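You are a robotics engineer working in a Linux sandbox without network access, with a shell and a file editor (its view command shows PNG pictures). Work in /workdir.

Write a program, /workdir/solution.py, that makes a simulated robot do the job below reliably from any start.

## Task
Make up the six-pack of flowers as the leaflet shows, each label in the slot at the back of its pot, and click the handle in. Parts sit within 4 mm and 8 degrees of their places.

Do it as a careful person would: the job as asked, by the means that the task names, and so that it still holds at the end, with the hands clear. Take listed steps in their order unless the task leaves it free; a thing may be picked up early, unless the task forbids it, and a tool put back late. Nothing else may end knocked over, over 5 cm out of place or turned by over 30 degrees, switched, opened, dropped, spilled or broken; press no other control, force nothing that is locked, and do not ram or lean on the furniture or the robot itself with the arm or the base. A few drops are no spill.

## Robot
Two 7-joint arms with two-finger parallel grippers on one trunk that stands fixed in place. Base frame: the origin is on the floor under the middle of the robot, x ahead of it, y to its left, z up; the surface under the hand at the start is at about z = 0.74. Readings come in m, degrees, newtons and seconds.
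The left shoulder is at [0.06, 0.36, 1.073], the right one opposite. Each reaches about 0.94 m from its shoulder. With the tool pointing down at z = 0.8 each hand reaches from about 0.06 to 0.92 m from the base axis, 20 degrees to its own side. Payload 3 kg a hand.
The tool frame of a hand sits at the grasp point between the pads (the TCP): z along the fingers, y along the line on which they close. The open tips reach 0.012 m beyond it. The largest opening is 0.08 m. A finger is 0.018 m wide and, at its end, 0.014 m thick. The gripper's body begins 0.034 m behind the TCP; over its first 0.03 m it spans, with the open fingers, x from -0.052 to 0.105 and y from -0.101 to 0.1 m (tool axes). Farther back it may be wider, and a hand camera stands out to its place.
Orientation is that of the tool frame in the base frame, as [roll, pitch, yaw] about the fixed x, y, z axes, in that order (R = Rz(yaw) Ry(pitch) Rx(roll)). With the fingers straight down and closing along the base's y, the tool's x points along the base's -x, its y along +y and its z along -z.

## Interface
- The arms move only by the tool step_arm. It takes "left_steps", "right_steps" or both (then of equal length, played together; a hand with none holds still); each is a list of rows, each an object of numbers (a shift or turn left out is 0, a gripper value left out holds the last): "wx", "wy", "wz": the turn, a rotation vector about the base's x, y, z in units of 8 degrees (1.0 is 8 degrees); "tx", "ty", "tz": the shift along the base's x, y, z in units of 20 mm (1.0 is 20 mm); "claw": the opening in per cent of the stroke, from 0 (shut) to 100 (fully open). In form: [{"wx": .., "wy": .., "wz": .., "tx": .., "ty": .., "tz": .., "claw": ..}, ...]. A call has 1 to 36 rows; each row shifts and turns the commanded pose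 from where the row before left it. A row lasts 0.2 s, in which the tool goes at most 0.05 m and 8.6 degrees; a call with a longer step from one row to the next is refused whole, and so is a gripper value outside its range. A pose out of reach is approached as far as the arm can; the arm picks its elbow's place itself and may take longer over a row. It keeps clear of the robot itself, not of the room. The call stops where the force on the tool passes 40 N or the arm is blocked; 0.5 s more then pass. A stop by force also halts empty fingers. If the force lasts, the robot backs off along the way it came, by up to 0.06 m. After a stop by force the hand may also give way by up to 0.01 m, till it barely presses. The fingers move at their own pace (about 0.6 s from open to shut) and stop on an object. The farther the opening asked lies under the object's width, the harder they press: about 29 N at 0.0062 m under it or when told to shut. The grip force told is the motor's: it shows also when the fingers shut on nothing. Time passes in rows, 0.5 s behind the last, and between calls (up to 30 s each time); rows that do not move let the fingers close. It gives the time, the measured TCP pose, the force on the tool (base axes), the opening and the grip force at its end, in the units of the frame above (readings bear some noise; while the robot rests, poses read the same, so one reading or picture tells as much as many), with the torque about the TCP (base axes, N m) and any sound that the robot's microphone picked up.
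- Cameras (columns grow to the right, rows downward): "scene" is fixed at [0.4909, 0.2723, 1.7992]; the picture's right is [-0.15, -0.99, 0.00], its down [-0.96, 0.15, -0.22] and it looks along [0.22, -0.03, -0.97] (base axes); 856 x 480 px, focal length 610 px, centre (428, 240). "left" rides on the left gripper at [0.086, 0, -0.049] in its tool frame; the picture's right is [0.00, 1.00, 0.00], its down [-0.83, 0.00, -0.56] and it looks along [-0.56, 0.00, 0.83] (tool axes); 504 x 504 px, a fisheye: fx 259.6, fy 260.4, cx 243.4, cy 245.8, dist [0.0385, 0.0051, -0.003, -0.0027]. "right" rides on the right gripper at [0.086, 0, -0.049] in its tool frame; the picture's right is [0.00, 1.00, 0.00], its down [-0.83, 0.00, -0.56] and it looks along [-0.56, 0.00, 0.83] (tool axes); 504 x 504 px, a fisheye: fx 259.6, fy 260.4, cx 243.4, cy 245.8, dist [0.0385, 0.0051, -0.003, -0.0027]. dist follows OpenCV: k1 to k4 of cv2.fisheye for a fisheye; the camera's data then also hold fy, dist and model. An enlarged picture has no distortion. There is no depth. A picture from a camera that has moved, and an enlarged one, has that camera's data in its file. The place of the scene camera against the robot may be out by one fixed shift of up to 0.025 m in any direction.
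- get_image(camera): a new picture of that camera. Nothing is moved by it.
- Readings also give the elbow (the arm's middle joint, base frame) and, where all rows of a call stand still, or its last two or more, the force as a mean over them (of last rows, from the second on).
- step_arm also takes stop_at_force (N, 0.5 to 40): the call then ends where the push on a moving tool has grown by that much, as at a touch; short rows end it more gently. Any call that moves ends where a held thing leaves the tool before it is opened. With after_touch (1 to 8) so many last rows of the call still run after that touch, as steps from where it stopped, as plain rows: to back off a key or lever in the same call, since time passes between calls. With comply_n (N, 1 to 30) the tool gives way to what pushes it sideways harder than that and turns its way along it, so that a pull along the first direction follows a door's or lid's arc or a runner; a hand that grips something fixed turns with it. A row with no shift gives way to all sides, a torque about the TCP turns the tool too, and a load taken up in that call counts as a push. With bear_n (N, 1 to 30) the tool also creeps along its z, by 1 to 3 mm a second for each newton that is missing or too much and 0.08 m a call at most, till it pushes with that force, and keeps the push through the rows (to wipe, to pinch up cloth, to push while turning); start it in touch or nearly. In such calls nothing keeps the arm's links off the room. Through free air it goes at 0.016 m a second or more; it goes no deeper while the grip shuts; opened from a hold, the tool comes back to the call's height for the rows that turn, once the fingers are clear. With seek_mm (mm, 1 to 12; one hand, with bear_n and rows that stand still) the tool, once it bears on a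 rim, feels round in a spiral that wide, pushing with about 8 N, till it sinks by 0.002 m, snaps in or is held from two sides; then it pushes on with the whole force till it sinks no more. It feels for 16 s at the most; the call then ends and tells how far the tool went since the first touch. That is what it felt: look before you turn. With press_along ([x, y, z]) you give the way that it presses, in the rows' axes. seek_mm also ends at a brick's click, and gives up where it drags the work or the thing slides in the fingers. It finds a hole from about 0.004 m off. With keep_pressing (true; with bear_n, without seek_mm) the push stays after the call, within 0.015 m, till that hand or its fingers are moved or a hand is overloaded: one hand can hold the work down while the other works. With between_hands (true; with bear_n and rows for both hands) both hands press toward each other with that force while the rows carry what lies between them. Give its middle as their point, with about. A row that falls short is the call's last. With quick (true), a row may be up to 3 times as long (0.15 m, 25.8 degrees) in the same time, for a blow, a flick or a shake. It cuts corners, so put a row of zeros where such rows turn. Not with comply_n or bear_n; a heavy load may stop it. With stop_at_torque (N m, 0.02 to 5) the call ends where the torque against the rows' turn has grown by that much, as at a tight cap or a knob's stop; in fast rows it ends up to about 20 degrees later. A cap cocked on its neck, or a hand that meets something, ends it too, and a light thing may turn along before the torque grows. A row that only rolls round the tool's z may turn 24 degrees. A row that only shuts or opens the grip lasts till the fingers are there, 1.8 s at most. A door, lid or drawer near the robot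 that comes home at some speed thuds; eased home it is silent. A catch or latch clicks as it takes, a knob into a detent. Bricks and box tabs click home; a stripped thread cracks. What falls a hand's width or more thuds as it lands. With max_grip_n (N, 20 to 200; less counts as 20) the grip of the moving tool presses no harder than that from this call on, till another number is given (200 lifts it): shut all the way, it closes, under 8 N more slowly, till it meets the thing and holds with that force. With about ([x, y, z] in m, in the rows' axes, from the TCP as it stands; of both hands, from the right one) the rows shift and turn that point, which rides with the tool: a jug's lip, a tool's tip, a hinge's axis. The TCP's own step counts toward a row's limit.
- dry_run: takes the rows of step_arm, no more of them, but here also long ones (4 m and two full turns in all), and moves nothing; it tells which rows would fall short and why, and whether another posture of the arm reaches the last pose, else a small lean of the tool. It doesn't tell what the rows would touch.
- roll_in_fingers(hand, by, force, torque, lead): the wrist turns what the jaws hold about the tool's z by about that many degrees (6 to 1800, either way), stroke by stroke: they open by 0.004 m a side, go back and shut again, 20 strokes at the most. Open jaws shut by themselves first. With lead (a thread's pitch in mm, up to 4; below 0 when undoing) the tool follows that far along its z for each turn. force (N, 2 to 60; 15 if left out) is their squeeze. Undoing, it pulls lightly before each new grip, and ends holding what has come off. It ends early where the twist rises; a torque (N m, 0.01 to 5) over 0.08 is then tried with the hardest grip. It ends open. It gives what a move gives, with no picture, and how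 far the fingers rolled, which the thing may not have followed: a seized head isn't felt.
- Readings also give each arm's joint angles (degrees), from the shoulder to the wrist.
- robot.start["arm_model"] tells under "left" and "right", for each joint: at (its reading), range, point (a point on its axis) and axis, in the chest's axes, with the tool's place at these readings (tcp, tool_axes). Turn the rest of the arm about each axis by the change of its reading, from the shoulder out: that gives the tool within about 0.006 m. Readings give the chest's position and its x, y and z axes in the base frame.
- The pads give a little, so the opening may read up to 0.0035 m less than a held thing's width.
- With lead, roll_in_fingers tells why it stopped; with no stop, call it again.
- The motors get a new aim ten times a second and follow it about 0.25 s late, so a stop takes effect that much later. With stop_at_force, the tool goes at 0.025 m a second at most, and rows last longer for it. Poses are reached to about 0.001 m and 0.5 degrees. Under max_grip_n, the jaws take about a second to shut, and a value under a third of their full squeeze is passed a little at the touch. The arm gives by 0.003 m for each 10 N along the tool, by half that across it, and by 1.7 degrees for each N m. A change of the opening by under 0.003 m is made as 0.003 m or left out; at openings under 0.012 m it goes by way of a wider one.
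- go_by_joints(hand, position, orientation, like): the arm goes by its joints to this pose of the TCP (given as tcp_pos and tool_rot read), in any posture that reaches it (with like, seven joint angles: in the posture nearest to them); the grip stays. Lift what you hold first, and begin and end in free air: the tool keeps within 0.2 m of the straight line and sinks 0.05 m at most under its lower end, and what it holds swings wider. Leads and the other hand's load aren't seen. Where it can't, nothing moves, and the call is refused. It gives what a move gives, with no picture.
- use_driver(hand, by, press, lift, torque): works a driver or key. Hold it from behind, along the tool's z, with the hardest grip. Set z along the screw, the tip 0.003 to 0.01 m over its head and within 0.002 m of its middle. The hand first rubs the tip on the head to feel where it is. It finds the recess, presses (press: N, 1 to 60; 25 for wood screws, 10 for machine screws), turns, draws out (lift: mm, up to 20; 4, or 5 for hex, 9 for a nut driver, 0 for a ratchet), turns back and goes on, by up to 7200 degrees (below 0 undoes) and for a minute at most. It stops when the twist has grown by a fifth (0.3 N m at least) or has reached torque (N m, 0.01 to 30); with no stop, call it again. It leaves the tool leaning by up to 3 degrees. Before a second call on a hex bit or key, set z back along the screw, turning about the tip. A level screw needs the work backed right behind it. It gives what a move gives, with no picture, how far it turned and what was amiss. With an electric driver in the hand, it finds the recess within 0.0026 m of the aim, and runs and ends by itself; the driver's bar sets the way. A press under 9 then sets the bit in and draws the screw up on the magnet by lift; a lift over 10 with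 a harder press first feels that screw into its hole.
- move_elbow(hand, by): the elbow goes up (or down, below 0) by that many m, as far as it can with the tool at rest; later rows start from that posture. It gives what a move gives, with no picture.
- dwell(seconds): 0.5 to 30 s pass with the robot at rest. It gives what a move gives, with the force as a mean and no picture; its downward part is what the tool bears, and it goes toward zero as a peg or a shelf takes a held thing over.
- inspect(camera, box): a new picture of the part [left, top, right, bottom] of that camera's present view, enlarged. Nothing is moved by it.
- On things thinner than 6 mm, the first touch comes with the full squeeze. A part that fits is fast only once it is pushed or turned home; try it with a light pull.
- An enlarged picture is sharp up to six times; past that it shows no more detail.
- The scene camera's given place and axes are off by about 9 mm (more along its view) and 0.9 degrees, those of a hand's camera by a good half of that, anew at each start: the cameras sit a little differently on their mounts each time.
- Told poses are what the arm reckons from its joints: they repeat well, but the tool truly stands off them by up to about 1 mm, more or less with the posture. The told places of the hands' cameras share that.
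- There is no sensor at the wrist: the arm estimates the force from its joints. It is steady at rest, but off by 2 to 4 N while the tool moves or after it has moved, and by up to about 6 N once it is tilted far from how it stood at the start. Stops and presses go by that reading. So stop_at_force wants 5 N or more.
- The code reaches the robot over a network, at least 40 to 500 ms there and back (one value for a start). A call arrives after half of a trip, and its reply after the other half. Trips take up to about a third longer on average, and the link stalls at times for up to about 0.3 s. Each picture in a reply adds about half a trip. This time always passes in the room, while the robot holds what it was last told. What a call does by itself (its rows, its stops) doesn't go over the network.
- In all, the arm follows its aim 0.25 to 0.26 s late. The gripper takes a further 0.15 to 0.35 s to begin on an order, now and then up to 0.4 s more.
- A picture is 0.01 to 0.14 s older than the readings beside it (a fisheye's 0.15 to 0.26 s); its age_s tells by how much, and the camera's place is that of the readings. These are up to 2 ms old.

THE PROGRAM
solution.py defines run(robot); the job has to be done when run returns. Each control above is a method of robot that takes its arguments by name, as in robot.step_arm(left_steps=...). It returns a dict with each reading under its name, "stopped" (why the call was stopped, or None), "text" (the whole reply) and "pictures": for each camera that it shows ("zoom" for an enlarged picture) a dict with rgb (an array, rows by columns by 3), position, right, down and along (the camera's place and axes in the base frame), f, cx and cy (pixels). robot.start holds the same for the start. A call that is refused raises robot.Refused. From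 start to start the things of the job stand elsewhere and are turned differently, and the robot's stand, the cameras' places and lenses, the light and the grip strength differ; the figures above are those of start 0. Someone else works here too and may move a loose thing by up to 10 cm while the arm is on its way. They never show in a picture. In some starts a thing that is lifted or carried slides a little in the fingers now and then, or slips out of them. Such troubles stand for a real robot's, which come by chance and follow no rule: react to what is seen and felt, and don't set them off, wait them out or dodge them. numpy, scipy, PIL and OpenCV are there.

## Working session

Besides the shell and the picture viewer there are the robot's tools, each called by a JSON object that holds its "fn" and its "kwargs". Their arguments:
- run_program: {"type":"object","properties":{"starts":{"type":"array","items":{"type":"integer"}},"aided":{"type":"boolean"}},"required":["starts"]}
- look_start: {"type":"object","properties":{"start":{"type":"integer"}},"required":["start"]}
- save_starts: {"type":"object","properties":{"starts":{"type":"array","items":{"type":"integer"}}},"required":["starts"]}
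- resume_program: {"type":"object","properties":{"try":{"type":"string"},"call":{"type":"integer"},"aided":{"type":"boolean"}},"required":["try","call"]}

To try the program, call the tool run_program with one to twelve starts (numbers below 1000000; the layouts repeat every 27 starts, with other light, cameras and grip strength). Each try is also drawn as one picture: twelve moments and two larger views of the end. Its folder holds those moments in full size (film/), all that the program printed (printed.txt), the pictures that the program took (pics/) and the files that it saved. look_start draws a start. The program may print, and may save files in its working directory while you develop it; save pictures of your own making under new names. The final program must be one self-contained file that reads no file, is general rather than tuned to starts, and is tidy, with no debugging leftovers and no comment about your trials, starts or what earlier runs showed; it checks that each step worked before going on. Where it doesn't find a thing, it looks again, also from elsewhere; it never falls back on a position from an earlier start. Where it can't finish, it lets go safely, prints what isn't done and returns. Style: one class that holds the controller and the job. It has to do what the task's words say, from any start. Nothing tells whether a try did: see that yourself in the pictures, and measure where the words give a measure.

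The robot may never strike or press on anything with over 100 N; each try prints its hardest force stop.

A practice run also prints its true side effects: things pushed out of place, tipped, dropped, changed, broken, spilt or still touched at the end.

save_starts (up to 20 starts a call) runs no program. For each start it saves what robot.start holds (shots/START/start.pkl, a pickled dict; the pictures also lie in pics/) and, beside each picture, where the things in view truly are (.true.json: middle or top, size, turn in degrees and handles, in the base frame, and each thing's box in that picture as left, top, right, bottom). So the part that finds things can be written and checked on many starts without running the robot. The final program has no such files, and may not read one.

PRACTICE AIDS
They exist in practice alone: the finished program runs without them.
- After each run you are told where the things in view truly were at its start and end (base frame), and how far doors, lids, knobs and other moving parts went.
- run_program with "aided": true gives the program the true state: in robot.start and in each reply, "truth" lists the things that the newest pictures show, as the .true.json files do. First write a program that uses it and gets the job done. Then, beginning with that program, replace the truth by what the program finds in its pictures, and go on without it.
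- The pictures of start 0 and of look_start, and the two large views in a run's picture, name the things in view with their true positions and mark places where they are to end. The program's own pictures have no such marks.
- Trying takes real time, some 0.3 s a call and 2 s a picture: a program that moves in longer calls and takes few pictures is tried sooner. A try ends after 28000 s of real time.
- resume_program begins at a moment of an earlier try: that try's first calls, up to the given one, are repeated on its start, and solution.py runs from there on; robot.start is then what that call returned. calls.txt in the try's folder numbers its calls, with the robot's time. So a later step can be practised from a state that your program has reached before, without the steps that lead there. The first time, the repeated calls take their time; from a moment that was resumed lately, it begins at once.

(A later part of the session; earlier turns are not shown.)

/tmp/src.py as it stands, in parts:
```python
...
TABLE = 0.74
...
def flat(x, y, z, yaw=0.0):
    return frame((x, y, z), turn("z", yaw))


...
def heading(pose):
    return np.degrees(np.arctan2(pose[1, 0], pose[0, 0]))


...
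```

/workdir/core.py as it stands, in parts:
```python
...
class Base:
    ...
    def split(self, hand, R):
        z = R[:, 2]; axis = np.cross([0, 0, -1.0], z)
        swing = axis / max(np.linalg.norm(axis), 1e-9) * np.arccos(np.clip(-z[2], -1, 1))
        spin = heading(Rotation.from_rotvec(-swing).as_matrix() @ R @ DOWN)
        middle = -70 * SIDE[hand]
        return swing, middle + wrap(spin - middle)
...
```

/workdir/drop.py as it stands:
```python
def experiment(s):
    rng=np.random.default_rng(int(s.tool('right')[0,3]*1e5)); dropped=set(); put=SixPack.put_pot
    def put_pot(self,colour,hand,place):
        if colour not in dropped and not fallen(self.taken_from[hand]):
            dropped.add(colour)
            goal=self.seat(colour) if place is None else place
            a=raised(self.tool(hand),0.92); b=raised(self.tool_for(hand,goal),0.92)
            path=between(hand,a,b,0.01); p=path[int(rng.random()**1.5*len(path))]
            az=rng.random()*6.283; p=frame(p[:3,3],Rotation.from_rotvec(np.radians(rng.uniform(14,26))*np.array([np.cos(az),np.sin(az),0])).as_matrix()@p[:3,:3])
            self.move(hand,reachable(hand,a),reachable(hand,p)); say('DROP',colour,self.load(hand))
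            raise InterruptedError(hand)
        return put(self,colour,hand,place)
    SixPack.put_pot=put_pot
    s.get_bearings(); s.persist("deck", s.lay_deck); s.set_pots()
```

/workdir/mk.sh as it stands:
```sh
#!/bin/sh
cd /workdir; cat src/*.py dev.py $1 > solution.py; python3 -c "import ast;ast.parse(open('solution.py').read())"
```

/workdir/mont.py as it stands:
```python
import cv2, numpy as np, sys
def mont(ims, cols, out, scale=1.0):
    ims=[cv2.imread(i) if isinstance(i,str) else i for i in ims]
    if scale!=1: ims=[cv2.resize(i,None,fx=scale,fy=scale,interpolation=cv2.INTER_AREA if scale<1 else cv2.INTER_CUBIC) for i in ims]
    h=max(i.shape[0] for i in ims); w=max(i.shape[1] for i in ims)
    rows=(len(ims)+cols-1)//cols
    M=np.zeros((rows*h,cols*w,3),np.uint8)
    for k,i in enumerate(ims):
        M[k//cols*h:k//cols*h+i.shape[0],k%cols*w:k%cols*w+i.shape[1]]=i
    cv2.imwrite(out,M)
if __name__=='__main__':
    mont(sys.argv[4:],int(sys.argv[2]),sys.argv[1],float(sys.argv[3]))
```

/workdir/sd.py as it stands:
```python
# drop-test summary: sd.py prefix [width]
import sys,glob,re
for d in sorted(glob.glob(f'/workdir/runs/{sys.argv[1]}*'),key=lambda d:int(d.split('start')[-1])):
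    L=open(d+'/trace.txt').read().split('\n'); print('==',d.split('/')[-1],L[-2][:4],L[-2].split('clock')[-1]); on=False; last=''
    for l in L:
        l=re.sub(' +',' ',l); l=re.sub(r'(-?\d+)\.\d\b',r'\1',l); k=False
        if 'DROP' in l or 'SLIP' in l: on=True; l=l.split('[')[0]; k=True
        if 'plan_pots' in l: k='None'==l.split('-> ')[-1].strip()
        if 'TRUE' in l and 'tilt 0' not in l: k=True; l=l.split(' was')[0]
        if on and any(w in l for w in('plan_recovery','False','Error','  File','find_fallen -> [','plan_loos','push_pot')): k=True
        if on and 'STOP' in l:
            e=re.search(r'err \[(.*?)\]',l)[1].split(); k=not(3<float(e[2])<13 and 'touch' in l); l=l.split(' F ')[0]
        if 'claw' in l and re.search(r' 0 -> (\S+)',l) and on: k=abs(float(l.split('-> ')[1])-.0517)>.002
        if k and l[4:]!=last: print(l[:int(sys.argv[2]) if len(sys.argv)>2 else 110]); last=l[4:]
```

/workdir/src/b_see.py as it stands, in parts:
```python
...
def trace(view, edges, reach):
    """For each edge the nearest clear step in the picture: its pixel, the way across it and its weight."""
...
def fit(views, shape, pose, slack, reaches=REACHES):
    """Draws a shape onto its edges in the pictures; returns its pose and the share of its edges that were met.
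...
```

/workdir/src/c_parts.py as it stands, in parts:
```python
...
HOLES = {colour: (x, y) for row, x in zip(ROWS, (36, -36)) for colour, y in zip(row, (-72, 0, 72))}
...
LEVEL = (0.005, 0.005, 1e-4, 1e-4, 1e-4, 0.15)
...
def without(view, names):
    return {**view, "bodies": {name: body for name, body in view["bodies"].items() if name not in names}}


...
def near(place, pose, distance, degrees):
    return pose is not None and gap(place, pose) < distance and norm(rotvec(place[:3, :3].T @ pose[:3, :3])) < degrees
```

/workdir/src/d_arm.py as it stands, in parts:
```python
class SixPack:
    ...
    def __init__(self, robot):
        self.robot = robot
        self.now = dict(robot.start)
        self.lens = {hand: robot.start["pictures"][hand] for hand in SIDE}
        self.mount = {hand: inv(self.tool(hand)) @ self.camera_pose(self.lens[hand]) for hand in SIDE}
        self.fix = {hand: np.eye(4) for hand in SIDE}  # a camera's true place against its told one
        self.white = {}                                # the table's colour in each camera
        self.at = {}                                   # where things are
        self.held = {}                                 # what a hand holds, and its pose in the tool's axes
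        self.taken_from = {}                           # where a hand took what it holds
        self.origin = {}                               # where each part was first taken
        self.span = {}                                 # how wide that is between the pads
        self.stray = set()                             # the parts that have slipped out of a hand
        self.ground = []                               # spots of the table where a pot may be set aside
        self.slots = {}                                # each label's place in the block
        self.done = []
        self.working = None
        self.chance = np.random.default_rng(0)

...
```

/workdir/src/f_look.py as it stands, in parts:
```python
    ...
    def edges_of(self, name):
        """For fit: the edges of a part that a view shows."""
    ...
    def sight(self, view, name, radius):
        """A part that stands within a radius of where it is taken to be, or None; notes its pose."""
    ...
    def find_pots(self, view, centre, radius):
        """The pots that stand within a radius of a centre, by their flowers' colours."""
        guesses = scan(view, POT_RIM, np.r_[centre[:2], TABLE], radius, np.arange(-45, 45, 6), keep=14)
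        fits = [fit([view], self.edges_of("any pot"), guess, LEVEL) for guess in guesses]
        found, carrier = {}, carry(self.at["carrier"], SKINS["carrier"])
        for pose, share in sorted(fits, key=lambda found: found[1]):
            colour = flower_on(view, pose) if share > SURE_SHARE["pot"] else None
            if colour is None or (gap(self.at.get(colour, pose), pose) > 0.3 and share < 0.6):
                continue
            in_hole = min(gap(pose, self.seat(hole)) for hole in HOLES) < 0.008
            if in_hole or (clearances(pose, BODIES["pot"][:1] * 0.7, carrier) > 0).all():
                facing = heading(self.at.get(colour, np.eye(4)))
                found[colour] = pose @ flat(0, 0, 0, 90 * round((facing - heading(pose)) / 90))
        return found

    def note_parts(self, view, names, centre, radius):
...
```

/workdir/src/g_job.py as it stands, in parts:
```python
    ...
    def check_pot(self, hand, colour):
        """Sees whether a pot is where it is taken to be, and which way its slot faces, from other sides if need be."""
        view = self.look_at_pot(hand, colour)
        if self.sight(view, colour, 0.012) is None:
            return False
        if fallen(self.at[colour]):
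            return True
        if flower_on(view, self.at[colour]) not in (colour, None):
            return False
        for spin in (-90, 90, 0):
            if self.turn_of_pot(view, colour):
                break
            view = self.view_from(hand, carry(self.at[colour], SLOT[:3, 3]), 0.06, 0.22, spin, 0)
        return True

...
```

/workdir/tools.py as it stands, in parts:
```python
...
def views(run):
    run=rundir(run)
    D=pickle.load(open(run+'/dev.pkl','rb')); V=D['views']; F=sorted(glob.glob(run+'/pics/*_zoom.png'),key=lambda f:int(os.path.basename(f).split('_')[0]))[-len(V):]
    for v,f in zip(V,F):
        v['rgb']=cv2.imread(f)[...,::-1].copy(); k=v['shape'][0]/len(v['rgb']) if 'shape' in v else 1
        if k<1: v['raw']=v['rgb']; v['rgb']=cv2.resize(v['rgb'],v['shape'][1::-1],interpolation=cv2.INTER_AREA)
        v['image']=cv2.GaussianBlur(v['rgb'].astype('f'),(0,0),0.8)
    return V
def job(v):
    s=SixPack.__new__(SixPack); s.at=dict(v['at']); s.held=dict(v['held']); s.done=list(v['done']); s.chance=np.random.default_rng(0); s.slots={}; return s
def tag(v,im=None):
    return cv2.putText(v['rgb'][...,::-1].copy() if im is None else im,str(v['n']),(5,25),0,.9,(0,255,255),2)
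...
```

```bash
cd /workdir && cat t12.py tools.py; awk '$1>=220 && $1<=228' runs/047_start102/trace.txt | cut -c1-200; python3 t12.py "047:102:74,75" 2 0.7
```

```text
from tools import *
# usage: "run:start:v,v run:start:v" cols scale [truth name] : overlay match poses from the trace
import re
ims=[]
for spec in sys.argv[1].split():
  r,idx=spec.rsplit(':',1); V=views(r); tr=open(rundir(r)+'/trace.txt').read()
  for i in map(int,idx.split(',')):
    v=V[i]; im=draw(v,np.zeros((0,3))); s=job(v)
    for m in re.finditer(r'match v%d ([a-z ]+) \[(\S+) (\S+) (\S+)\|(\S+) (\S+) (\S+)\]'%i,tr):
        q=list(map(float,m.groups()[1:])); P=frame(np.array(q[:3])/1000,turn('xyz',q[3:]))
        im=draw(v,carry(P,s.edges_of(m[1])(v,P)[:,:3]),1,im,(0,0,255) if m[1]=='carrier' else (255,255,0))
    ims.append(tag(v,im))
    if len(sys.argv)>4:
        for t in v.get('truth') or []:
            if any(k in t['name'] for k in sys.argv[4].split(',')) and 'leaves' not in t['name']: print(r,i,t['name'],t['centre'],t.get('yaw',0)+90,t.get('tilt'))
mont(ims,int(sys.argv[2]),'v/a.png',float(sys.argv[3]))
import glob, pickle, sys, time, os
import numpy as np, cv2
from mont import mont
np.set_printoptions(suppress=True,linewidth=200,precision=3)
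SRC=''.join(open(f).read() for f in sorted(glob.glob('/workdir/src/*.py'))); open('/tmp/src.py','w').write(SRC); exec(compile(SRC,'/tmp/src.py','exec'))
def prep(v,fix=np.eye(4)):
    im=v['rgb'].astype('f'); v['image']=cv2.GaussianBlur(im,(0,0),0.8); v['pose']=v['told']@fix; return v
def load(run):
    return {p['name']:(prep(p) if 'rgb' in p else p) for p in pickle.load(open(f'/workdir/runs/{run}/log.pkl','rb'))}
def tpose(t,z=None): return flat(*t['centre'][:2],t['foot_top_z'][0] if z is None else z,wrap(t['yaw']+90))
def show(p): return '[%.1f %.1f %.1f | %.1f %.1f %.1f]'%(*(p[:3,3]*1000),*Rotation.from_matrix(p[:3,:3]).as_euler('xyz',degrees=True))
def draw(v,P,k=1,im=None,col=(0,0,255)):
    if im is None: im=cv2.resize(v['rgb'][...,::-1],None,fx=k,fy=k,interpolation=cv2.INTER_CUBIC)
    for u in project(v,np.asarray(P)[:,:3]):
        if np.all(abs(u)<2000): cv2.circle(im,tuple(np.round(((u+.5)*k-.5)*8).astype(int)),7,col,-1,cv2.LINE_AA,3)
    return im
def white(v):
    px=v['image'][::4,::4].reshape(-1,3); l=px.sum(1); sat=(px.max(1)-px.min(1))/(px.max(1)+1)
    sel=(l>np.percentile(l,45))&(l<np.percentile(l,90)); sel&=sat<=np.percentile(sat[sel],70)
    v['white']=np.median(px[sel],0); return v
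def rect(v,pose,xr,yr,ppm=5,grid=10,gamma=1):
    xs=np.arange(xr[0],xr[1],1/ppm); ys=np.arange(yr[1],yr[0],-1/ppm)
    X,Y=np.meshgrid(xs,ys); P=carry(pose,np.stack([X,Y,X*0],-1)/1000)
    uv=project(v,P).astype('f')
    im=cv2.remap(v['rgb'][...,::-1].copy(),uv[...,0],uv[...,1],cv2.INTER_CUBIC)
    im=((im/255)**gamma*255).astype('u1')
    if grid:
        o=im.copy()
        for x in range(int(np.ceil(xr[0]/grid))*grid,int(xr[1]),grid):
            u=int(round((x-xr[0])*ppm)); cv2.line(o,(u,0),(u,9999),(255,255,0))
            for i in (im,o): cv2.putText(i,str(x),(u+1,10),0,.33,(0,0,255))
        for y in range(int(np.ceil(yr[0]/grid))*grid,int(yr[1]),grid):
            w=int(round((yr[1]-y)*ppm)); cv2.line(o,(0,w),(9999,w),(255,255,0))
            for i in (im,o): cv2.putText(i,str(y),(0,w-1),0,.33,(0,0,255))
        im=cv2.addWeighted(im,.75,o,.25,0)
    return im
FIX0=dict(left=nudge(np.r_[np.array([-0.4,-0.6,-13.2])/1000,np.radians([0.33,0.31,-0.19])]),right=nudge(np.r_[np.array([0.6,-0.35,9.0])/1000,np.radians([0.05,-0.18,0.7])]))
def views(run):
    run=rundir(run)
    D=pickle.load(open(run+'/dev.pkl','rb')); V=D['views']; F=sorted(glob.glob(run+'/pics/*_zoom.png'),key=lambda f:int(os.path.basename(f).split('_')[0]))[-len(V):]
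    for v,f in zip(V,F):
        v['rgb']=cv2.imread(f)[...,::-1].copy(); k=v['shape'][0]/len(v['rgb']) if 'shape' in v else 1
        if k<1: v['raw']=v['rgb']; v['rgb']=cv2.resize(v['rgb'],v['shape'][1::-1],interpolation=cv2.INTER_AREA)
        v['image']=cv2.GaussianBlur(v['rgb'].astype('f'),(0,0),0.8)
    return V
def job(v):
    s=SixPack.__new__(SixPack); s.at=dict(v['at']); s.held=dict(v['held']); s.done=list(v['done']); s.chance=np.random.default_rng(0); s.slots={}; return s
def tag(v,im=None):
    return cv2.putText(v['rgb'][...,::-1].copy() if im is None else im,str(v['n']),(5,25),0,.9,(0,255,255),2)
def rundir(run):
    if ':' in run: a,b=run.split(':'); return f'/workdir/runs/{a}_start{b}'
    return sorted(glob.glob(f'/workdir/runs/{run}*'))[-1]
220  TEXT stopped in row 6 (right hand): the held thing left the tool; the commanded pose is now the measured one
220  SLIP [865.5 -270.6 919.0|179.7 -29.7 -17.7] 0.0347
221 claw right 0.07 -> 0.0696
221 > search (white)
223    TRUE white flower [0.927, -0.292, 0.763] -16 tilt 83 was [0.882, -0.277, 0.768]
223 < search v74
223 plan_loosening -> None
223 plan_pots -> ((white right [821.8 -78.3 740.0|0.0 0.0 -14.0]) (white left None))
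223 > take_pot white right [821.8 -78.3 740.0|0.0 0.0 -14.0]
225  match v75 white None 0.14
225 < take_pot False
225 > search (white)
227 < search v76
227 plan_loosening -> None
227 plan_pots -> ((white right [821.8 -78.3 740.0|0.0 0.0 -14.0]) (white left None))
227 > take_pot white right [821.8 -78.3 740.0|0.0 0.0 -14.0]
```

View /workdir/v/a.png

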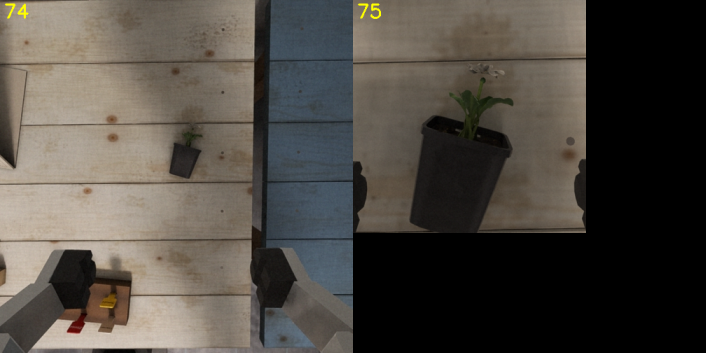

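```bash
cd /workdir && cat > t47.py <<'E'
from tools import *
import re
for d in sorted(glob.glob('runs/04[5-7]_*')):
    r=d.split('/')[1].replace('_start',':'); tr=open(d+'/trace.txt').read()
    idx=[int(x) for x in re.findall(r'> search \((?:block|purple|yellow|red|pink|orange|white)[^\n]*\n(?:.*\n)*?.*< search v(\d+)',tr)][:4]
    V=views(r)
    for i in idx:
        v=V[i]; s=job(v); names=[c for c in HOLES if c not in s.done]; w=without(v,names+['block'])
        a=v['pose']; c=a[:3,3]+a[:3,2]*(TABLE-a[2,3])/a[2,2]
        f=s.find_pots(w,c,0.26)
        print(r,i,{k:round(fit([w],s.edges_of('any pot'),p,LEVEL)[1],2) for k,p in f.items() if k in names})
E
python3 t47.py
```

```text
045:90 9 {'white': 0.78, 'yellow': 0.78, 'red': 0.84, 'orange': 0.9, 'pink': 1.0}
045:91 9 {'white': 0.74, 'red': 1.0, 'orange': 0.89, 'purple': 0.88, 'yellow': 0.99, 'pink': 1.0}
045:91 61 {}
045:92 9 {'purple': 0.67, 'orange': 0.7, 'yellow': 0.72, 'red': 0.82, 'white': 0.85, 'pink': 0.98}
045:93 9 {'red': 0.95, 'white': 0.89, 'yellow': 0.99, 'purple': 1.0, 'pink': 1.0, 'orange': 1.0}
045:93 56 {'white': 1.0}
045:94 9 {'white': 0.87, 'purple': 0.76, 'orange': 0.95, 'yellow': 0.98, 'pink': 0.99, 'red': 1.0}
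045:95 9 {'purple': 0.78, 'yellow': 0.81, 'pink': 0.92, 'white': 0.91, 'red': 0.95, 'orange': 0.97}
046:100 9 {'white': 0.92, 'purple': 0.92, 'orange': 0.75, 'yellow': 0.82, 'red': 0.98, 'pink': 1.0}
046:101 9 {'white': 0.67, 'purple': 0.77, 'yellow': 0.9, 'orange': 0.92, 'red': 1.0, 'pink': 1.0}
046:96 9 {'white': 0.82, 'purple': 0.9, 'yellow': 0.89, 'pink': 0.96, 'red': 1.0, 'orange': 1.0}
046:97 9 {'pink': 0.77, 'yellow': 0.81, 'orange': 0.82, 'white': 0.93, 'red': 0.99, 'purple': 1.0}
046:98 9 {'orange': 0.7, 'purple': 0.81, 'yellow': 0.85, 'white': 0.91, 'pink': 0.97, 'red': 1.0}
046:99 9 {'white': 0.88, 'yellow': 0.93, 'pink': 0.96, 'red': 0.99, 'purple': 1.0, 'orange': 1.0}
046:99 25 {'purple': 0.86, 'orange': 0.91, 'pink': 0.94, 'white': 0.95, 'red': 0.97}
046:99 37 {'white': 0.64, 'pink': 1.0}
047:102 9 {'white': 0.9, 'yellow': 0.93, 'purple': 0.92, 'red': 0.94, 'orange': 0.98, 'pink': 1.0}
047:102 74 {'white': 0.46}
047:102 76 {'white': 0.51}
047:102 78 {'white': 0.49}
047:103 9 {'purple': 0.82, 'yellow': 0.82, 'white': 0.97, 'orange': 0.98, 'red': 1.0, 'pink': 1.0}
047:104 9 {'white': 0.89, 'purple': 0.93, 'yellow': 0.95, 'orange': 0.98, 'red': 1.0, 'pink': 1.0}
047:104 43 {'white': 0.72, 'orange': 0.72, 'pink': 0.85, 'red': 1.0}
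047:105 9 {'white': 0.73, 'yellow': 0.88, 'red': 0.93, 'orange': 1.0, 'pink': 1.0, 'purple': 1.0}
```

```bash
cd /workdir && python3 - <<'E'
def rep(p,a,b):
    s=open(p).read(); assert s.count(a)==1,(p,a,s.count(a)); open(p,'w').write(s.replace(a,b))
rep('src/d_arm.py','''        self.taken_from = {}                           # where a hand took what it holds
        self.origin = {}                               # where each part was first taken
        self.span = {}                                 # how wide that is between the pads
''','''        self.span = {}                                 # how wide that is between the pads
        self.taken_from = {}                           # where a hand took what it holds
        self.origin = {}                               # where each part was first taken
        self.disproved = {}                            # where a close look has shown that a pot doesn't stand
''')
rep('src/f_look.py','''        """The pots that stand within a radius of a centre, by their flowers' colours."""
''','''        """The pots that stand within a radius of a centre, by their flowers' colours.

        From afar a lying pot may pass for a standing one, so a pose that has been disproved doesn't count.
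        """
''')
rep('src/f_look.py','''                found[colour] = pose @ flat(0, 0, 0, 90 * round((facing - heading(pose)) / 90))
        return found
''','''                found[colour] = pose @ flat(0, 0, 0, 90 * round((facing - heading(pose)) / 90))
        return {colour: pose for colour, pose in found.items() if not near(pose, self.disproved.get(colour), 0.015, 20)}
''')
rep('src/g_job.py','''        if self.sight(view, colour, 0.012) is None:
            return False
        if fallen''','''        if self.sight(view, colour, 0.012) is None:
            self.disproved[colour] = self.at[colour]
            return False
        if fallen''')
E
python3 lint.py; cat src/*.py | awk 'length>120{print NR": "length}'; awk '$1>=276 && $1<=283' runs/047_start105/trace.txt | cut -c1-160; python3 - <<'E'
from tools import *
V=views('047:105'); W=[v for v in V if 277<=v['call']<=282]
mont([tag(v) for v in W],3,'v/a.png',0.9)
E
```

```text
unused ['run'] []
no method set()
1850 lines; triple blanks 0
276 claw left 0.07 -> 0.0699
276 > set_label red
276  > find_stray red label
278     TRUE red label [0.687, -0.03, 0.75] -19 tilt 80 was [0.588, 0.078, 0.741]
282   match_tumbled red label 0.62 -> None
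282   spot_stray red label 0.11 -> None
```

View /workdir/v/a.png

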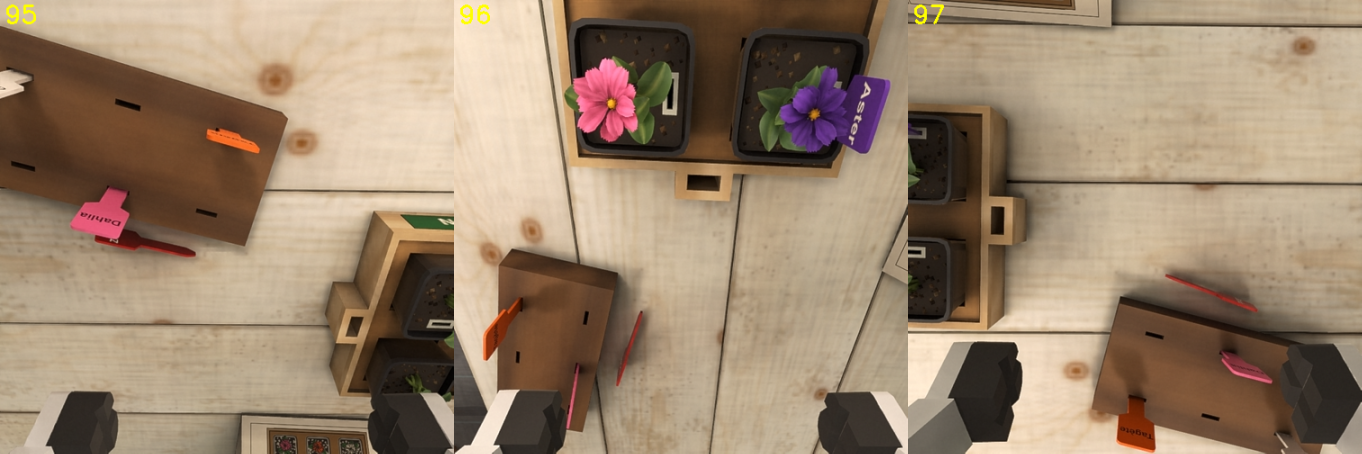

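```bash
cd /workdir && ./mk.sh ex4.py
```

```text
(no output)
```

{"fn": "run_program", "kwargs": {"starts": [102], "aided": true}}

```text
start 102: the program ran to its end; ended at 2016 s after 660 calls; force stops 0; side effects: none; picture: runs/048_start102/film.png
truly, at the start (base frame, m): plant carrier middle [0.71, 0.202, 0.758], turned -97.0 degrees; pot deck middle [0.633, 0.477, 0.758], turned -98.0 degrees; red flower middle [0.905, -0.081, 0.768], turned -78.0 degrees; red label middle [0.627, -0.094, 0.78], turned -96.0 degrees; yellow flower middle [0.762, -0.204, 0.768], turned -92.0 degrees; yellow label middle [0.671, -0.154, 0.78], turned -96.0 degrees; purple flower middle [0.75, 0.013, 0.768], turned -90.0 degrees; purple label middle [0.683, -0.045, 0.78], turned -96.0 degrees; white flower middle [0.89, -0.173, 0.768], turned -64.0 degrees; white label middle [0.624, -0.149, 0.78], turned -96.0 degrees; orange flower middle [0.765, -0.068, 0.768], turned -91.0 degrees; orange label middle [0.635, -0.04, 0.78], turned -96.0 degrees; pink flower middle [0.852, -0.001, 0.768], turned -110.0 degrees; pink label middle [0.677, -0.099, 0.78], turned -96.0 degrees; carrier handle middle [0.828, 0.501, 0.819], turned -73.0 degrees; yellow flower leaves middle [0.759, -0.202, 0.822], turned to 0.0 degrees (shut 0.0, open 75.0)
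truly, at the end (base frame, m): plant carrier middle [0.71, 0.202, 0.758], turned -97.0 degrees; pot deck middle [0.709, 0.201, 0.771], turned -97.0 degrees; red flower middle [0.754, 0.269, 0.773], turned -97.0 degrees; red label middle [0.769, 0.268, 0.809], turned 83.0 degrees; yellow flower middle [0.746, 0.198, 0.773], turned -97.0 degrees; yellow label middle [0.761, 0.196, 0.809], turned -97.0 degrees; purple flower middle [0.738, 0.126, 0.773], turned -96.0 degrees; purple label middle [0.753, 0.124, 0.809], turned -96.0 degrees; white flower middle [0.681, 0.278, 0.773], turned -97.0 degrees; white label middle [0.696, 0.276, 0.809], turned -97.0 degrees; orange flower middle [0.674, 0.206, 0.773], turned -97.0 degrees; orange label middle [0.689, 0.202, 0.809], turned -97.0 degrees; pink flower middle [0.666, 0.134, 0.773], turned -96.0 degrees; pink label middle [0.684, 0.134, 0.809], turned -96.0 degrees; carrier handle middle [0.71, 0.202, 0.82], turned -97.0 degrees; deck rest middle [0.633, 0.477, 0.748], turned -98.0 degrees
truly, parts that move: yellow flower leaves turns from 0 (shut) to 75 (open) degrees: 0 at the start, 0 to 0 on the way, 0 at the end; purple flower leaves turns from 0 (shut) to 75 (open) degrees: -0 at the start, -0 to -0 on the way, -0 at the end; white flower leaves turns from 0 (shut) to 75 (open) degrees: -0 at the start, -0.3 to -0 on the way, -0 at the end; orange flower leaves turns from 0 (shut) to 75 (open) degrees: -0 at the start, -0.5 to -0 on the way, -0 at the end; pink flower leaves turns from 0 (shut) to 75 (open) degrees: -0 at the start, -0.1 to -0 on the way, -0 at the end; red flower leaves turns from 0 (shut) to 75 (open) degrees: 0 at the start, 0 to 0 on the way, 0 at the end
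```

```bash
cd /workdir && python3 sd.py 048 150 | head -50; cp drop.py drop2.py; echo "GIVE_UP=True" >> drop2.py; ./mk.sh drop2.py
```

```text
== 048_start102 660   2016
 33 DROP deck 
 51 claw left 0 -> 0.0245
 67 plan_loosening -> None
103 SLIP 
107 TRUE orange flower [0.743, -0.107, 0.763] 6 tilt 83
115 plan_recovery orange -> ((orange right [610 34 758|0 82 165]))
128 TRUE orange flower [0.585, 0.04, 0.763] -105 tilt 83
128 plan_recovery orange -> ((orange right [611 41 740|0 0 -13]))
143 plan_loosening -> None
215 < take_pot False
224 plan_loosening -> None
275 SLIP 
279 TRUE white flower [0.847, -0.092, 0.763] -14 tilt 83
279 plan_loosening -> None
282 < take_pot False
289 plan_loosening -> None
291 < take_pot False
293 plan_loosening -> None
295 < take_pot False
307 plan_recovery white -> ((white right [828 -227 758|-0 82 102]))
320 TRUE white flower [0.822, -0.201, 0.763] 103 tilt 83
320 plan_recovery white -> ((white right [611 41 740|0 0 -13]))
336 plan_loosening -> None
359 claw left 0 -> 0.0007
371 TRUE purple label [0.753, 0.124, 0.809] -6 tilt 1
377 claw left 0 -> 0.0007
389 TRUE yellow label [0.763, 0.196, 0.809] -7 tilt 1
394 claw left 0 -> 0.0007
396 DROP red label 
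400 TRUE red label [0.735, -0.076, 0.741] -88 tilt 90
416 < drag_label False
416 < set_label False
419 TRUE red label [0.766, -0.094, 0.741] -47 tilt 90
433 move right STOP [762 -91 752|180 -0 133] err [-0 -0 3]
434 claw right 0 -> 0.0101
439 claw left 0 -> 0.0007
460 DROP pink label 
464 TRUE pink label [0.664, 0.042, 0.741] 47 tilt 90
480 < drag_label False
480 < set_label False
483 TRUE pink label [0.78, -0.017, 0.741] -40 tilt 90
499 < drag_label False
499 < set_label False
502 TRUE pink label [0.749, 0.003, 0.741] -40 tilt 90
516 move right STOP [759 -5 752|179 0 -40] err [-0 0 3]
517 claw right 0 -> 0.0101
522 claw left 0 -> 0.0007
535 TRUE pink label [0.683, 0.134, 0.809] -7 tilt 4
544 claw left 0 -> 0.0007
```

{"fn": "run_program", "kwargs": {"starts": [106,107,108,109], "aided": true}}

```text
start 106: the program ran to its end; ended at 3877 s after 800 calls; force stops 0; side effects: none; picture: runs/049_start106/film.png
truly, at the start (base frame, m): plant carrier middle [0.779, 0.208, 0.758], turned -90.0 degrees; pot deck middle [0.67, 0.523, 0.758], turned -118.0 degrees; red flower middle [0.844, -0.078, 0.768], turned -99.0 degrees; red label middle [0.604, -0.079, 0.78], turned -83.0 degrees; yellow flower middle [0.744, -0.197, 0.768], turned -105.0 degrees; yellow label middle [0.661, -0.127, 0.78], turned -83.0 degrees; purple flower middle [0.746, -0.039, 0.768], turned -112.0 degrees; purple label middle [0.648, -0.018, 0.78], turned -83.0 degrees; white flower middle [0.837, -0.172, 0.768], turned -64.0 degrees; white label middle [0.613, -0.133, 0.78], turned -83.0 degrees; orange flower middle [0.75, -0.116, 0.768], turned -94.0 degrees; orange label middle [0.6, -0.024, 0.78], turned -83.0 degrees; pink flower middle [0.859,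 0.008, 0.768], turned -115.0 degrees; pink label middle [0.654, -0.072, 0.78], turned -83.0 degrees; carrier handle middle [0.906, 0.495, 0.819], turned -89.0 degrees; yellow flower leaves middle [0.742, -0.195, 0.822], turned to 0.0 degrees (shut 0.0, open 75.0)
truly, at the end (base frame, m): plant carrier middle [0.779, 0.208, 0.758], turned -90.0 degrees; pot deck middle [0.779, 0.208, 0.771], turned -90.0 degrees; red flower middle [0.844, -0.078, 0.768], turned -99.0 degrees; red label middle [0.604, -0.079, 0.78], turned -83.0 degrees; yellow flower middle [0.744, -0.197, 0.768], turned -105.0 degrees; yellow label middle [0.661, -0.127, 0.78], turned -83.0 degrees; purple flower middle [0.814, 0.136, 0.773], turned -90.0 degrees; purple label middle [0.648, -0.018, 0.78], turned -83.0 degrees; white flower middle [0.858, -0.197, 0.768], turned -48.0 degrees; white label middle [0.613, -0.133, 0.78], turned -83.0 degrees; orange flower middle [0.826, -0.144, 0.773], turned -140.0 degrees; orange label middle [0.6, -0.024, 0.78], turned -83.0 degrees; pink flower middle [0.859, 0.008, 0.768], turned -115.0 degrees; pink label middle [0.654, -0.072, 0.78], turned -83.0 degrees; carrier handle middle [0.906, 0.495, 0.819], turned -89.0 degrees; deck rest middle [0.67, 0.523, 0.748], turned -118.0 degrees
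truly, parts that move: yellow flower leaves turns from 0 (shut) to 75 (open) degrees: 0 at the start, 0 to 0 on the way, 0 at the end; orange flower leaves turns from 0 (shut) to 75 (open) degrees: -0 at the start, -0.7 to 0.1 on the way, -0.7 at the end; purple flower leaves turns from 0 (shut) to 75 (open) degrees: -0 at the start, -0.2 to 0.5 on the way, -0 at the end; pink flower leaves turns from 0 (shut) to 75 (open) degrees: -0 at the start, -0 to -0 on the way, -0 at the end; white flower leaves turns from 0 (shut) to 75 (open) degrees: -0 at the start, -0 to -0 on the way, -0 at the end; red flower leaves turns from 0 (shut) to 75 (open) degrees: 0 at the start, 0 to 0 on the way, 0 at the end
t the remaining pots")
RuntimeError: no way was found to set the remaining pots

Stopped: no way was found to set the remaining pots. Not done: yellow pot, red pot, pink pot, orange pot, white pot, purple label, yellow label, red label, pink label, orange label, white label, handle.

start 107: the program ran to its end; ended at 1211 s after 381 calls; force stops 0; side effects: pack pot pink was dropped, not set down; pack pot white was dropped, not set down; pack pot red was dropped, not set down; pack pot orange was dropped, not set down; picture: runs/049_start107/film.png
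truly, at the start (base frame, m): plant carrier middle [0.752, 0.216, 0.758], turned -82.0 degrees; pot deck middle [0.649, 0.499, 0.758], turned -97.0 degrees; red flower middle [0.847, -0.073, 0.768], turned -74.0 degrees; red label middle [0.595, -0.045, 0.78], turned -76.0 degrees; yellow flower middle [0.755, -0.203, 0.768], turned -99.0 degrees; yellow label middle [0.658, -0.085, 0.78], turned -76.0 degrees; purple flower middle [0.736, 0.015, 0.768], turned -82.0 degrees; purple label middle [0.63, 0.021, 0.78], turned -76.0 degrees; white flower middle [0.866, -0.164, 0.768], turned -116.0 degrees; white label middle [0.611, -0.097, 0.78], turned -76.0 degrees; orange flower middle [0.736, -0.07, 0.768], turned -77.0 degrees; orange label middle [0.584, 0.009, 0.78], turned -76.0 degrees; pink flower middle [0.824, 0.007, 0.768], turned -80.0 degrees; pink label middle [0.644, -0.032, 0.78], turned -76.0 degrees; carrier handle middle [0.789, 0.506, 0.819], turned -87.0 degrees; yellow flower leaves middle [0.752, -0.201, 0.822], turned to 0.0 degrees (shut 0.0, open 75.0)
truly, at the end (base frame, m): plant carrier middle [0.752, 0.216, 0.758], turned -82.0 degrees; pot deck middle [0.752, 0.216, 0.771], turned -82.0 degrees; red flower middle [0.91, -0.023, 0.763], turned -82.0 degrees; red label middle [0.598, -0.047, 0.78], turned -77.0 degrees; yellow flower middle [0.787, 0.221, 0.773], turned -82.0 degrees; yellow label middle [0.658, -0.085, 0.78], turned -76.0 degrees; purple flower middle [0.797, 0.149, 0.773], turned -83.0 degrees; purple label middle [0.63, 0.021, 0.78], turned -76.0 degrees; white flower middle [0.756, -0.184, 0.768], turned -108.0 degrees; white label middle [0.611, -0.097, 0.78], turned -76.0 degrees; orange flower middle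 [0.636, 0.137, 0.768], turned -10.0 degrees; orange label middle [0.584, 0.009, 0.78], turned -75.0 degrees; pink flower middle [0.606, 0.216, 0.768], turned -7.0 degrees; pink label middle [0.644, -0.032, 0.78], turned -76.0 degrees; carrier handle middle [0.789, 0.506, 0.819], turned -87.0 degrees; deck rest middle [0.649, 0.499, 0.748], turned -97.0 degrees
truly, parts that move: yellow flower leaves turns from 0 (shut) to 75 (open) degrees: 0 at the start, -0.5 to 0.2 on the way, 0 at the end; orange flower leaves turns from 0 (shut) to 75 (open) degrees: -0 at the start, -0.5 to 0.1 on the way, -0 at the end; purple flower leaves turns from 0 (shut) to 75 (open) degrees: -0 at the start, -0.2 to 0.2 on the way, -0 at the end; white flower leaves turns from 0 (shut) to 75 (open) degrees: -0 at the start, -0.1 to -0 on the way, -0 at the end; red flower leaves turns from 0 (shut) to 75 (open) degrees: 0 at the start, -0.1 to 0 on the way, 0 at the end; pink flower leaves turns from 0 (shut) to 75 (open) degrees: -0 at the start, -0.5 to -0 on the way, -0 at the end
t the remaining pots")
RuntimeError: no way was found to set the remaining pots

Stopped: no way was found to set the remaining pots. Not done: red pot, pink pot, orange pot, white pot, purple label, yellow label, red label, pink label, orange label, white label, handle.

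start 108: the program ran to its end; ended at 400 s after 132 calls; force stops 0; side effects: pack pot orange on the floor; picture: runs/049_start108/film.png
truly, at the start (base frame, m): plant carrier middle [0.752, 0.229, 0.758], turned -102.0 degrees; pot deck middle [0.644, 0.507, 0.758], turned -98.0 degrees; red flower middle [0.888, -0.052, 0.768], turned -82.0 degrees; red label middle [0.623, -0.035, 0.78], turned -89.0 degrees; yellow flower middle [0.748, -0.205, 0.768], turned -131.0 degrees; yellow label middle [0.674, -0.089, 0.78], turned -89.0 degrees; purple flower middle [0.734, 0.041, 0.768], turned -96.0 degrees; purple label middle [0.672, 0.021, 0.78], turned -89.0 degrees; white flower middle [0.811, -0.072, 0.768], turned -88.0 degrees; white label middle [0.626, -0.09, 0.78], turned -89.0 degrees; orange flower middle [0.738, -0.099, 0.768], turned -90.0 degrees; orange label middle [0.624, 0.02, 0.78], turned -89.0 degrees; pink flower middle [0.837, 0.029, 0.768], turned -100.0 degrees; pink label middle [0.673, -0.034, 0.78], turned -89.0 degrees; carrier handle middle [0.825, 0.535, 0.819], turned -78.0 degrees; orange flower leaves middle [0.734, -0.1, 0.821], turned to -0.0 degrees (shut 0.0, open 75.0)
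truly, at the end (base frame, m): plant carrier middle [0.752, 0.229, 0.758], turned -102.0 degrees; pot deck middle [0.752, 0.229, 0.771], turned -102.0 degrees; red flower middle [0.888, -0.052, 0.768], turned -82.0 degrees; red label middle [0.622, -0.035, 0.78], turned -89.0 degrees; yellow flower middle [0.787, 0.222, 0.773], turned -102.0 degrees; yellow label middle [0.674, -0.089, 0.78], turned -89.0 degrees; purple flower middle [0.758, -0.015, 0.768], turned -81.0 degrees; purple label middle [0.668, 0.021, 0.78], turned -89.0 degrees; white flower middle [0.811, -0.072, 0.768], turned -88.0 degrees; white label middle [0.626, -0.091, 0.78], turned -89.0 degrees; orange flower middle [0.04, -0.52, 0.023], turned -7.0 degrees; orange label middle [0.624, 0.02, 0.78], turned -89.0 degrees; pink flower middle [0.837, 0.029, 0.768], turned -100.0 degrees; pink label middle [0.673, -0.034, 0.78], turned -89.0 degrees; carrier handle middle [0.825, 0.535, 0.819], turned -78.0 degrees; deck rest middle [0.644, 0.507, 0.748], turned -98.0 degrees
truly, parts that move: orange flower leaves turns from 0 (shut) to 75 (open) degrees: -0 at the start, -0.4 to 0.1 on the way, -0.4 at the end; purple flower leaves turns from 0 (shut) to 75 (open) degrees: -0 at the start, -0 to -0 on the way, 0 at the end; yellow flower leaves turns from 0 (shut) to 75 (open) degrees: 0 at the start, -0.5 to 2.9 on the way, 0 at the end; white flower leaves turns from 0 (shut) to 75 (open) degrees: -0 at the start, -0 to -0 on the way, -0 at the end
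 RuntimeError("not found: " + ", ".join(names))
RuntimeError: not found: orange

Stopped: not found: orange. Not done: purple pot, red pot, pink pot, orange pot, white pot, purple label, yellow label, red label, pink label, orange label, white label, handle.

start 109: the program ran to its end; ended at 1928 s after 680 calls; force stops 0; side effects: pack pot red was dropped, not set down; pack pot white was dropped, not set down; pack pot yellow was dropped, not set down; pack pot pink was dropped, not set down; pack pot orange was dropped, not set down; picture: runs/049_start109/film.png
truly, at the start (base frame, m): plant carrier middle [0.706, 0.217, 0.758], turned -82.0 degrees; pot deck middle [0.708, 0.502, 0.758], turned -102.0 degrees; red flower middle [0.901, -0.079, 0.768], turned -114.0 degrees; red label middle [0.576, -0.051, 0.78], turned -86.0 degrees; yellow flower middle [0.661, -0.204, 0.768], turned -113.0 degrees; yellow label middle [0.631, -0.102, 0.78], turned -86.0 degrees; purple flower middle [0.707, 0.017, 0.768], turned -76.0 degrees; purple label middle [0.623, 0.008, 0.78], turned -86.0 degrees; white flower middle [0.752, -0.173, 0.768], turned -95.0 degrees; white label middle [0.583, -0.105, 0.78], turned -86.0 degrees; orange flower middle [0.751, -0.092, 0.768], turned -90.0 degrees; orange label middle [0.575, 0.005, 0.78], turned -86.0 degrees; pink flower middle [0.886, 0.022, 0.768], turned -121.0 degrees; pink label middle [0.627, -0.047, 0.78], turned -86.0 degrees; carrier handle middle [0.891, 0.516, 0.819], turned -88.0 degrees; yellow flower leaves middle [0.658, -0.202, 0.822], turned to 0.0 degrees (shut 0.0, open 75.0)
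truly, at the end (base frame, m): plant carrier middle [0.706, 0.217, 0.758], turned -82.0 degrees; pot deck middle [0.706, 0.217, 0.771], turned -82.0 degrees; red flower middle [0.732, 0.293, 0.773], turned -82.0 degrees; red label middle [0.578, -0.089, 0.78], turned -79.0 degrees; yellow flower middle [0.742, 0.222, 0.773], turned -82.0 degrees; yellow label middle [0.639, -0.133, 0.78], turned -77.0 degrees; purple flower middle [0.752, 0.15, 0.773], turned -82.0 degrees; purple label middle [0.615, -0.033, 0.78], turned -78.0 degrees; white flower middle [0.661, 0.283, 0.773], turned -82.0 degrees; white label middle [0.594, -0.15, 0.78], turned -79.0 degrees; orange flower middle [0.671, 0.212, 0.773], turned -82.0 degrees; orange label middle [0.568, -0.043, 0.78], turned -78.0 degrees; pink flower middle [0.681, 0.141, 0.773], turned -82.0 degrees; pink label middle [0.628, -0.087, 0.78], turned -78.0 degrees; carrier handle middle [0.891, 0.516, 0.819], turned -88.0 degrees; white flower leaves middle [0.656, 0.282, 0.827], turned to -0.0 degrees (shut 0.0, open 75.0)
truly, parts that move: yellow flower leaves turns from 0 (shut) to 75 (open) degrees: 0 at the start, 0 to 0.1 on the way, 0 at the end; purple flower leaves turns from 0 (shut) to 75 (open) degrees: -0 at the start, -1.3 to -0 on the way, -0 at the end; orange flower leaves turns from 0 (shut) to 75 (open) degrees: -0 at the start, -0.1 to 0.2 on the way, -0 at the end; white flower leaves turns from 0 (shut) to 75 (open) degrees: -0 at the start, -2 to 0.5 on the way, -0 at the end; pink flower leaves turns from 0 (shut) to 75 (open) degrees: -0 at the start, -0.5 to 0.2 on the way, -0 at the end; red flower leaves turns from 0 (shut) to 75 (open) degrees: 0 at the start, -0.5 to 0.2 on the way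, 0 at the end
```

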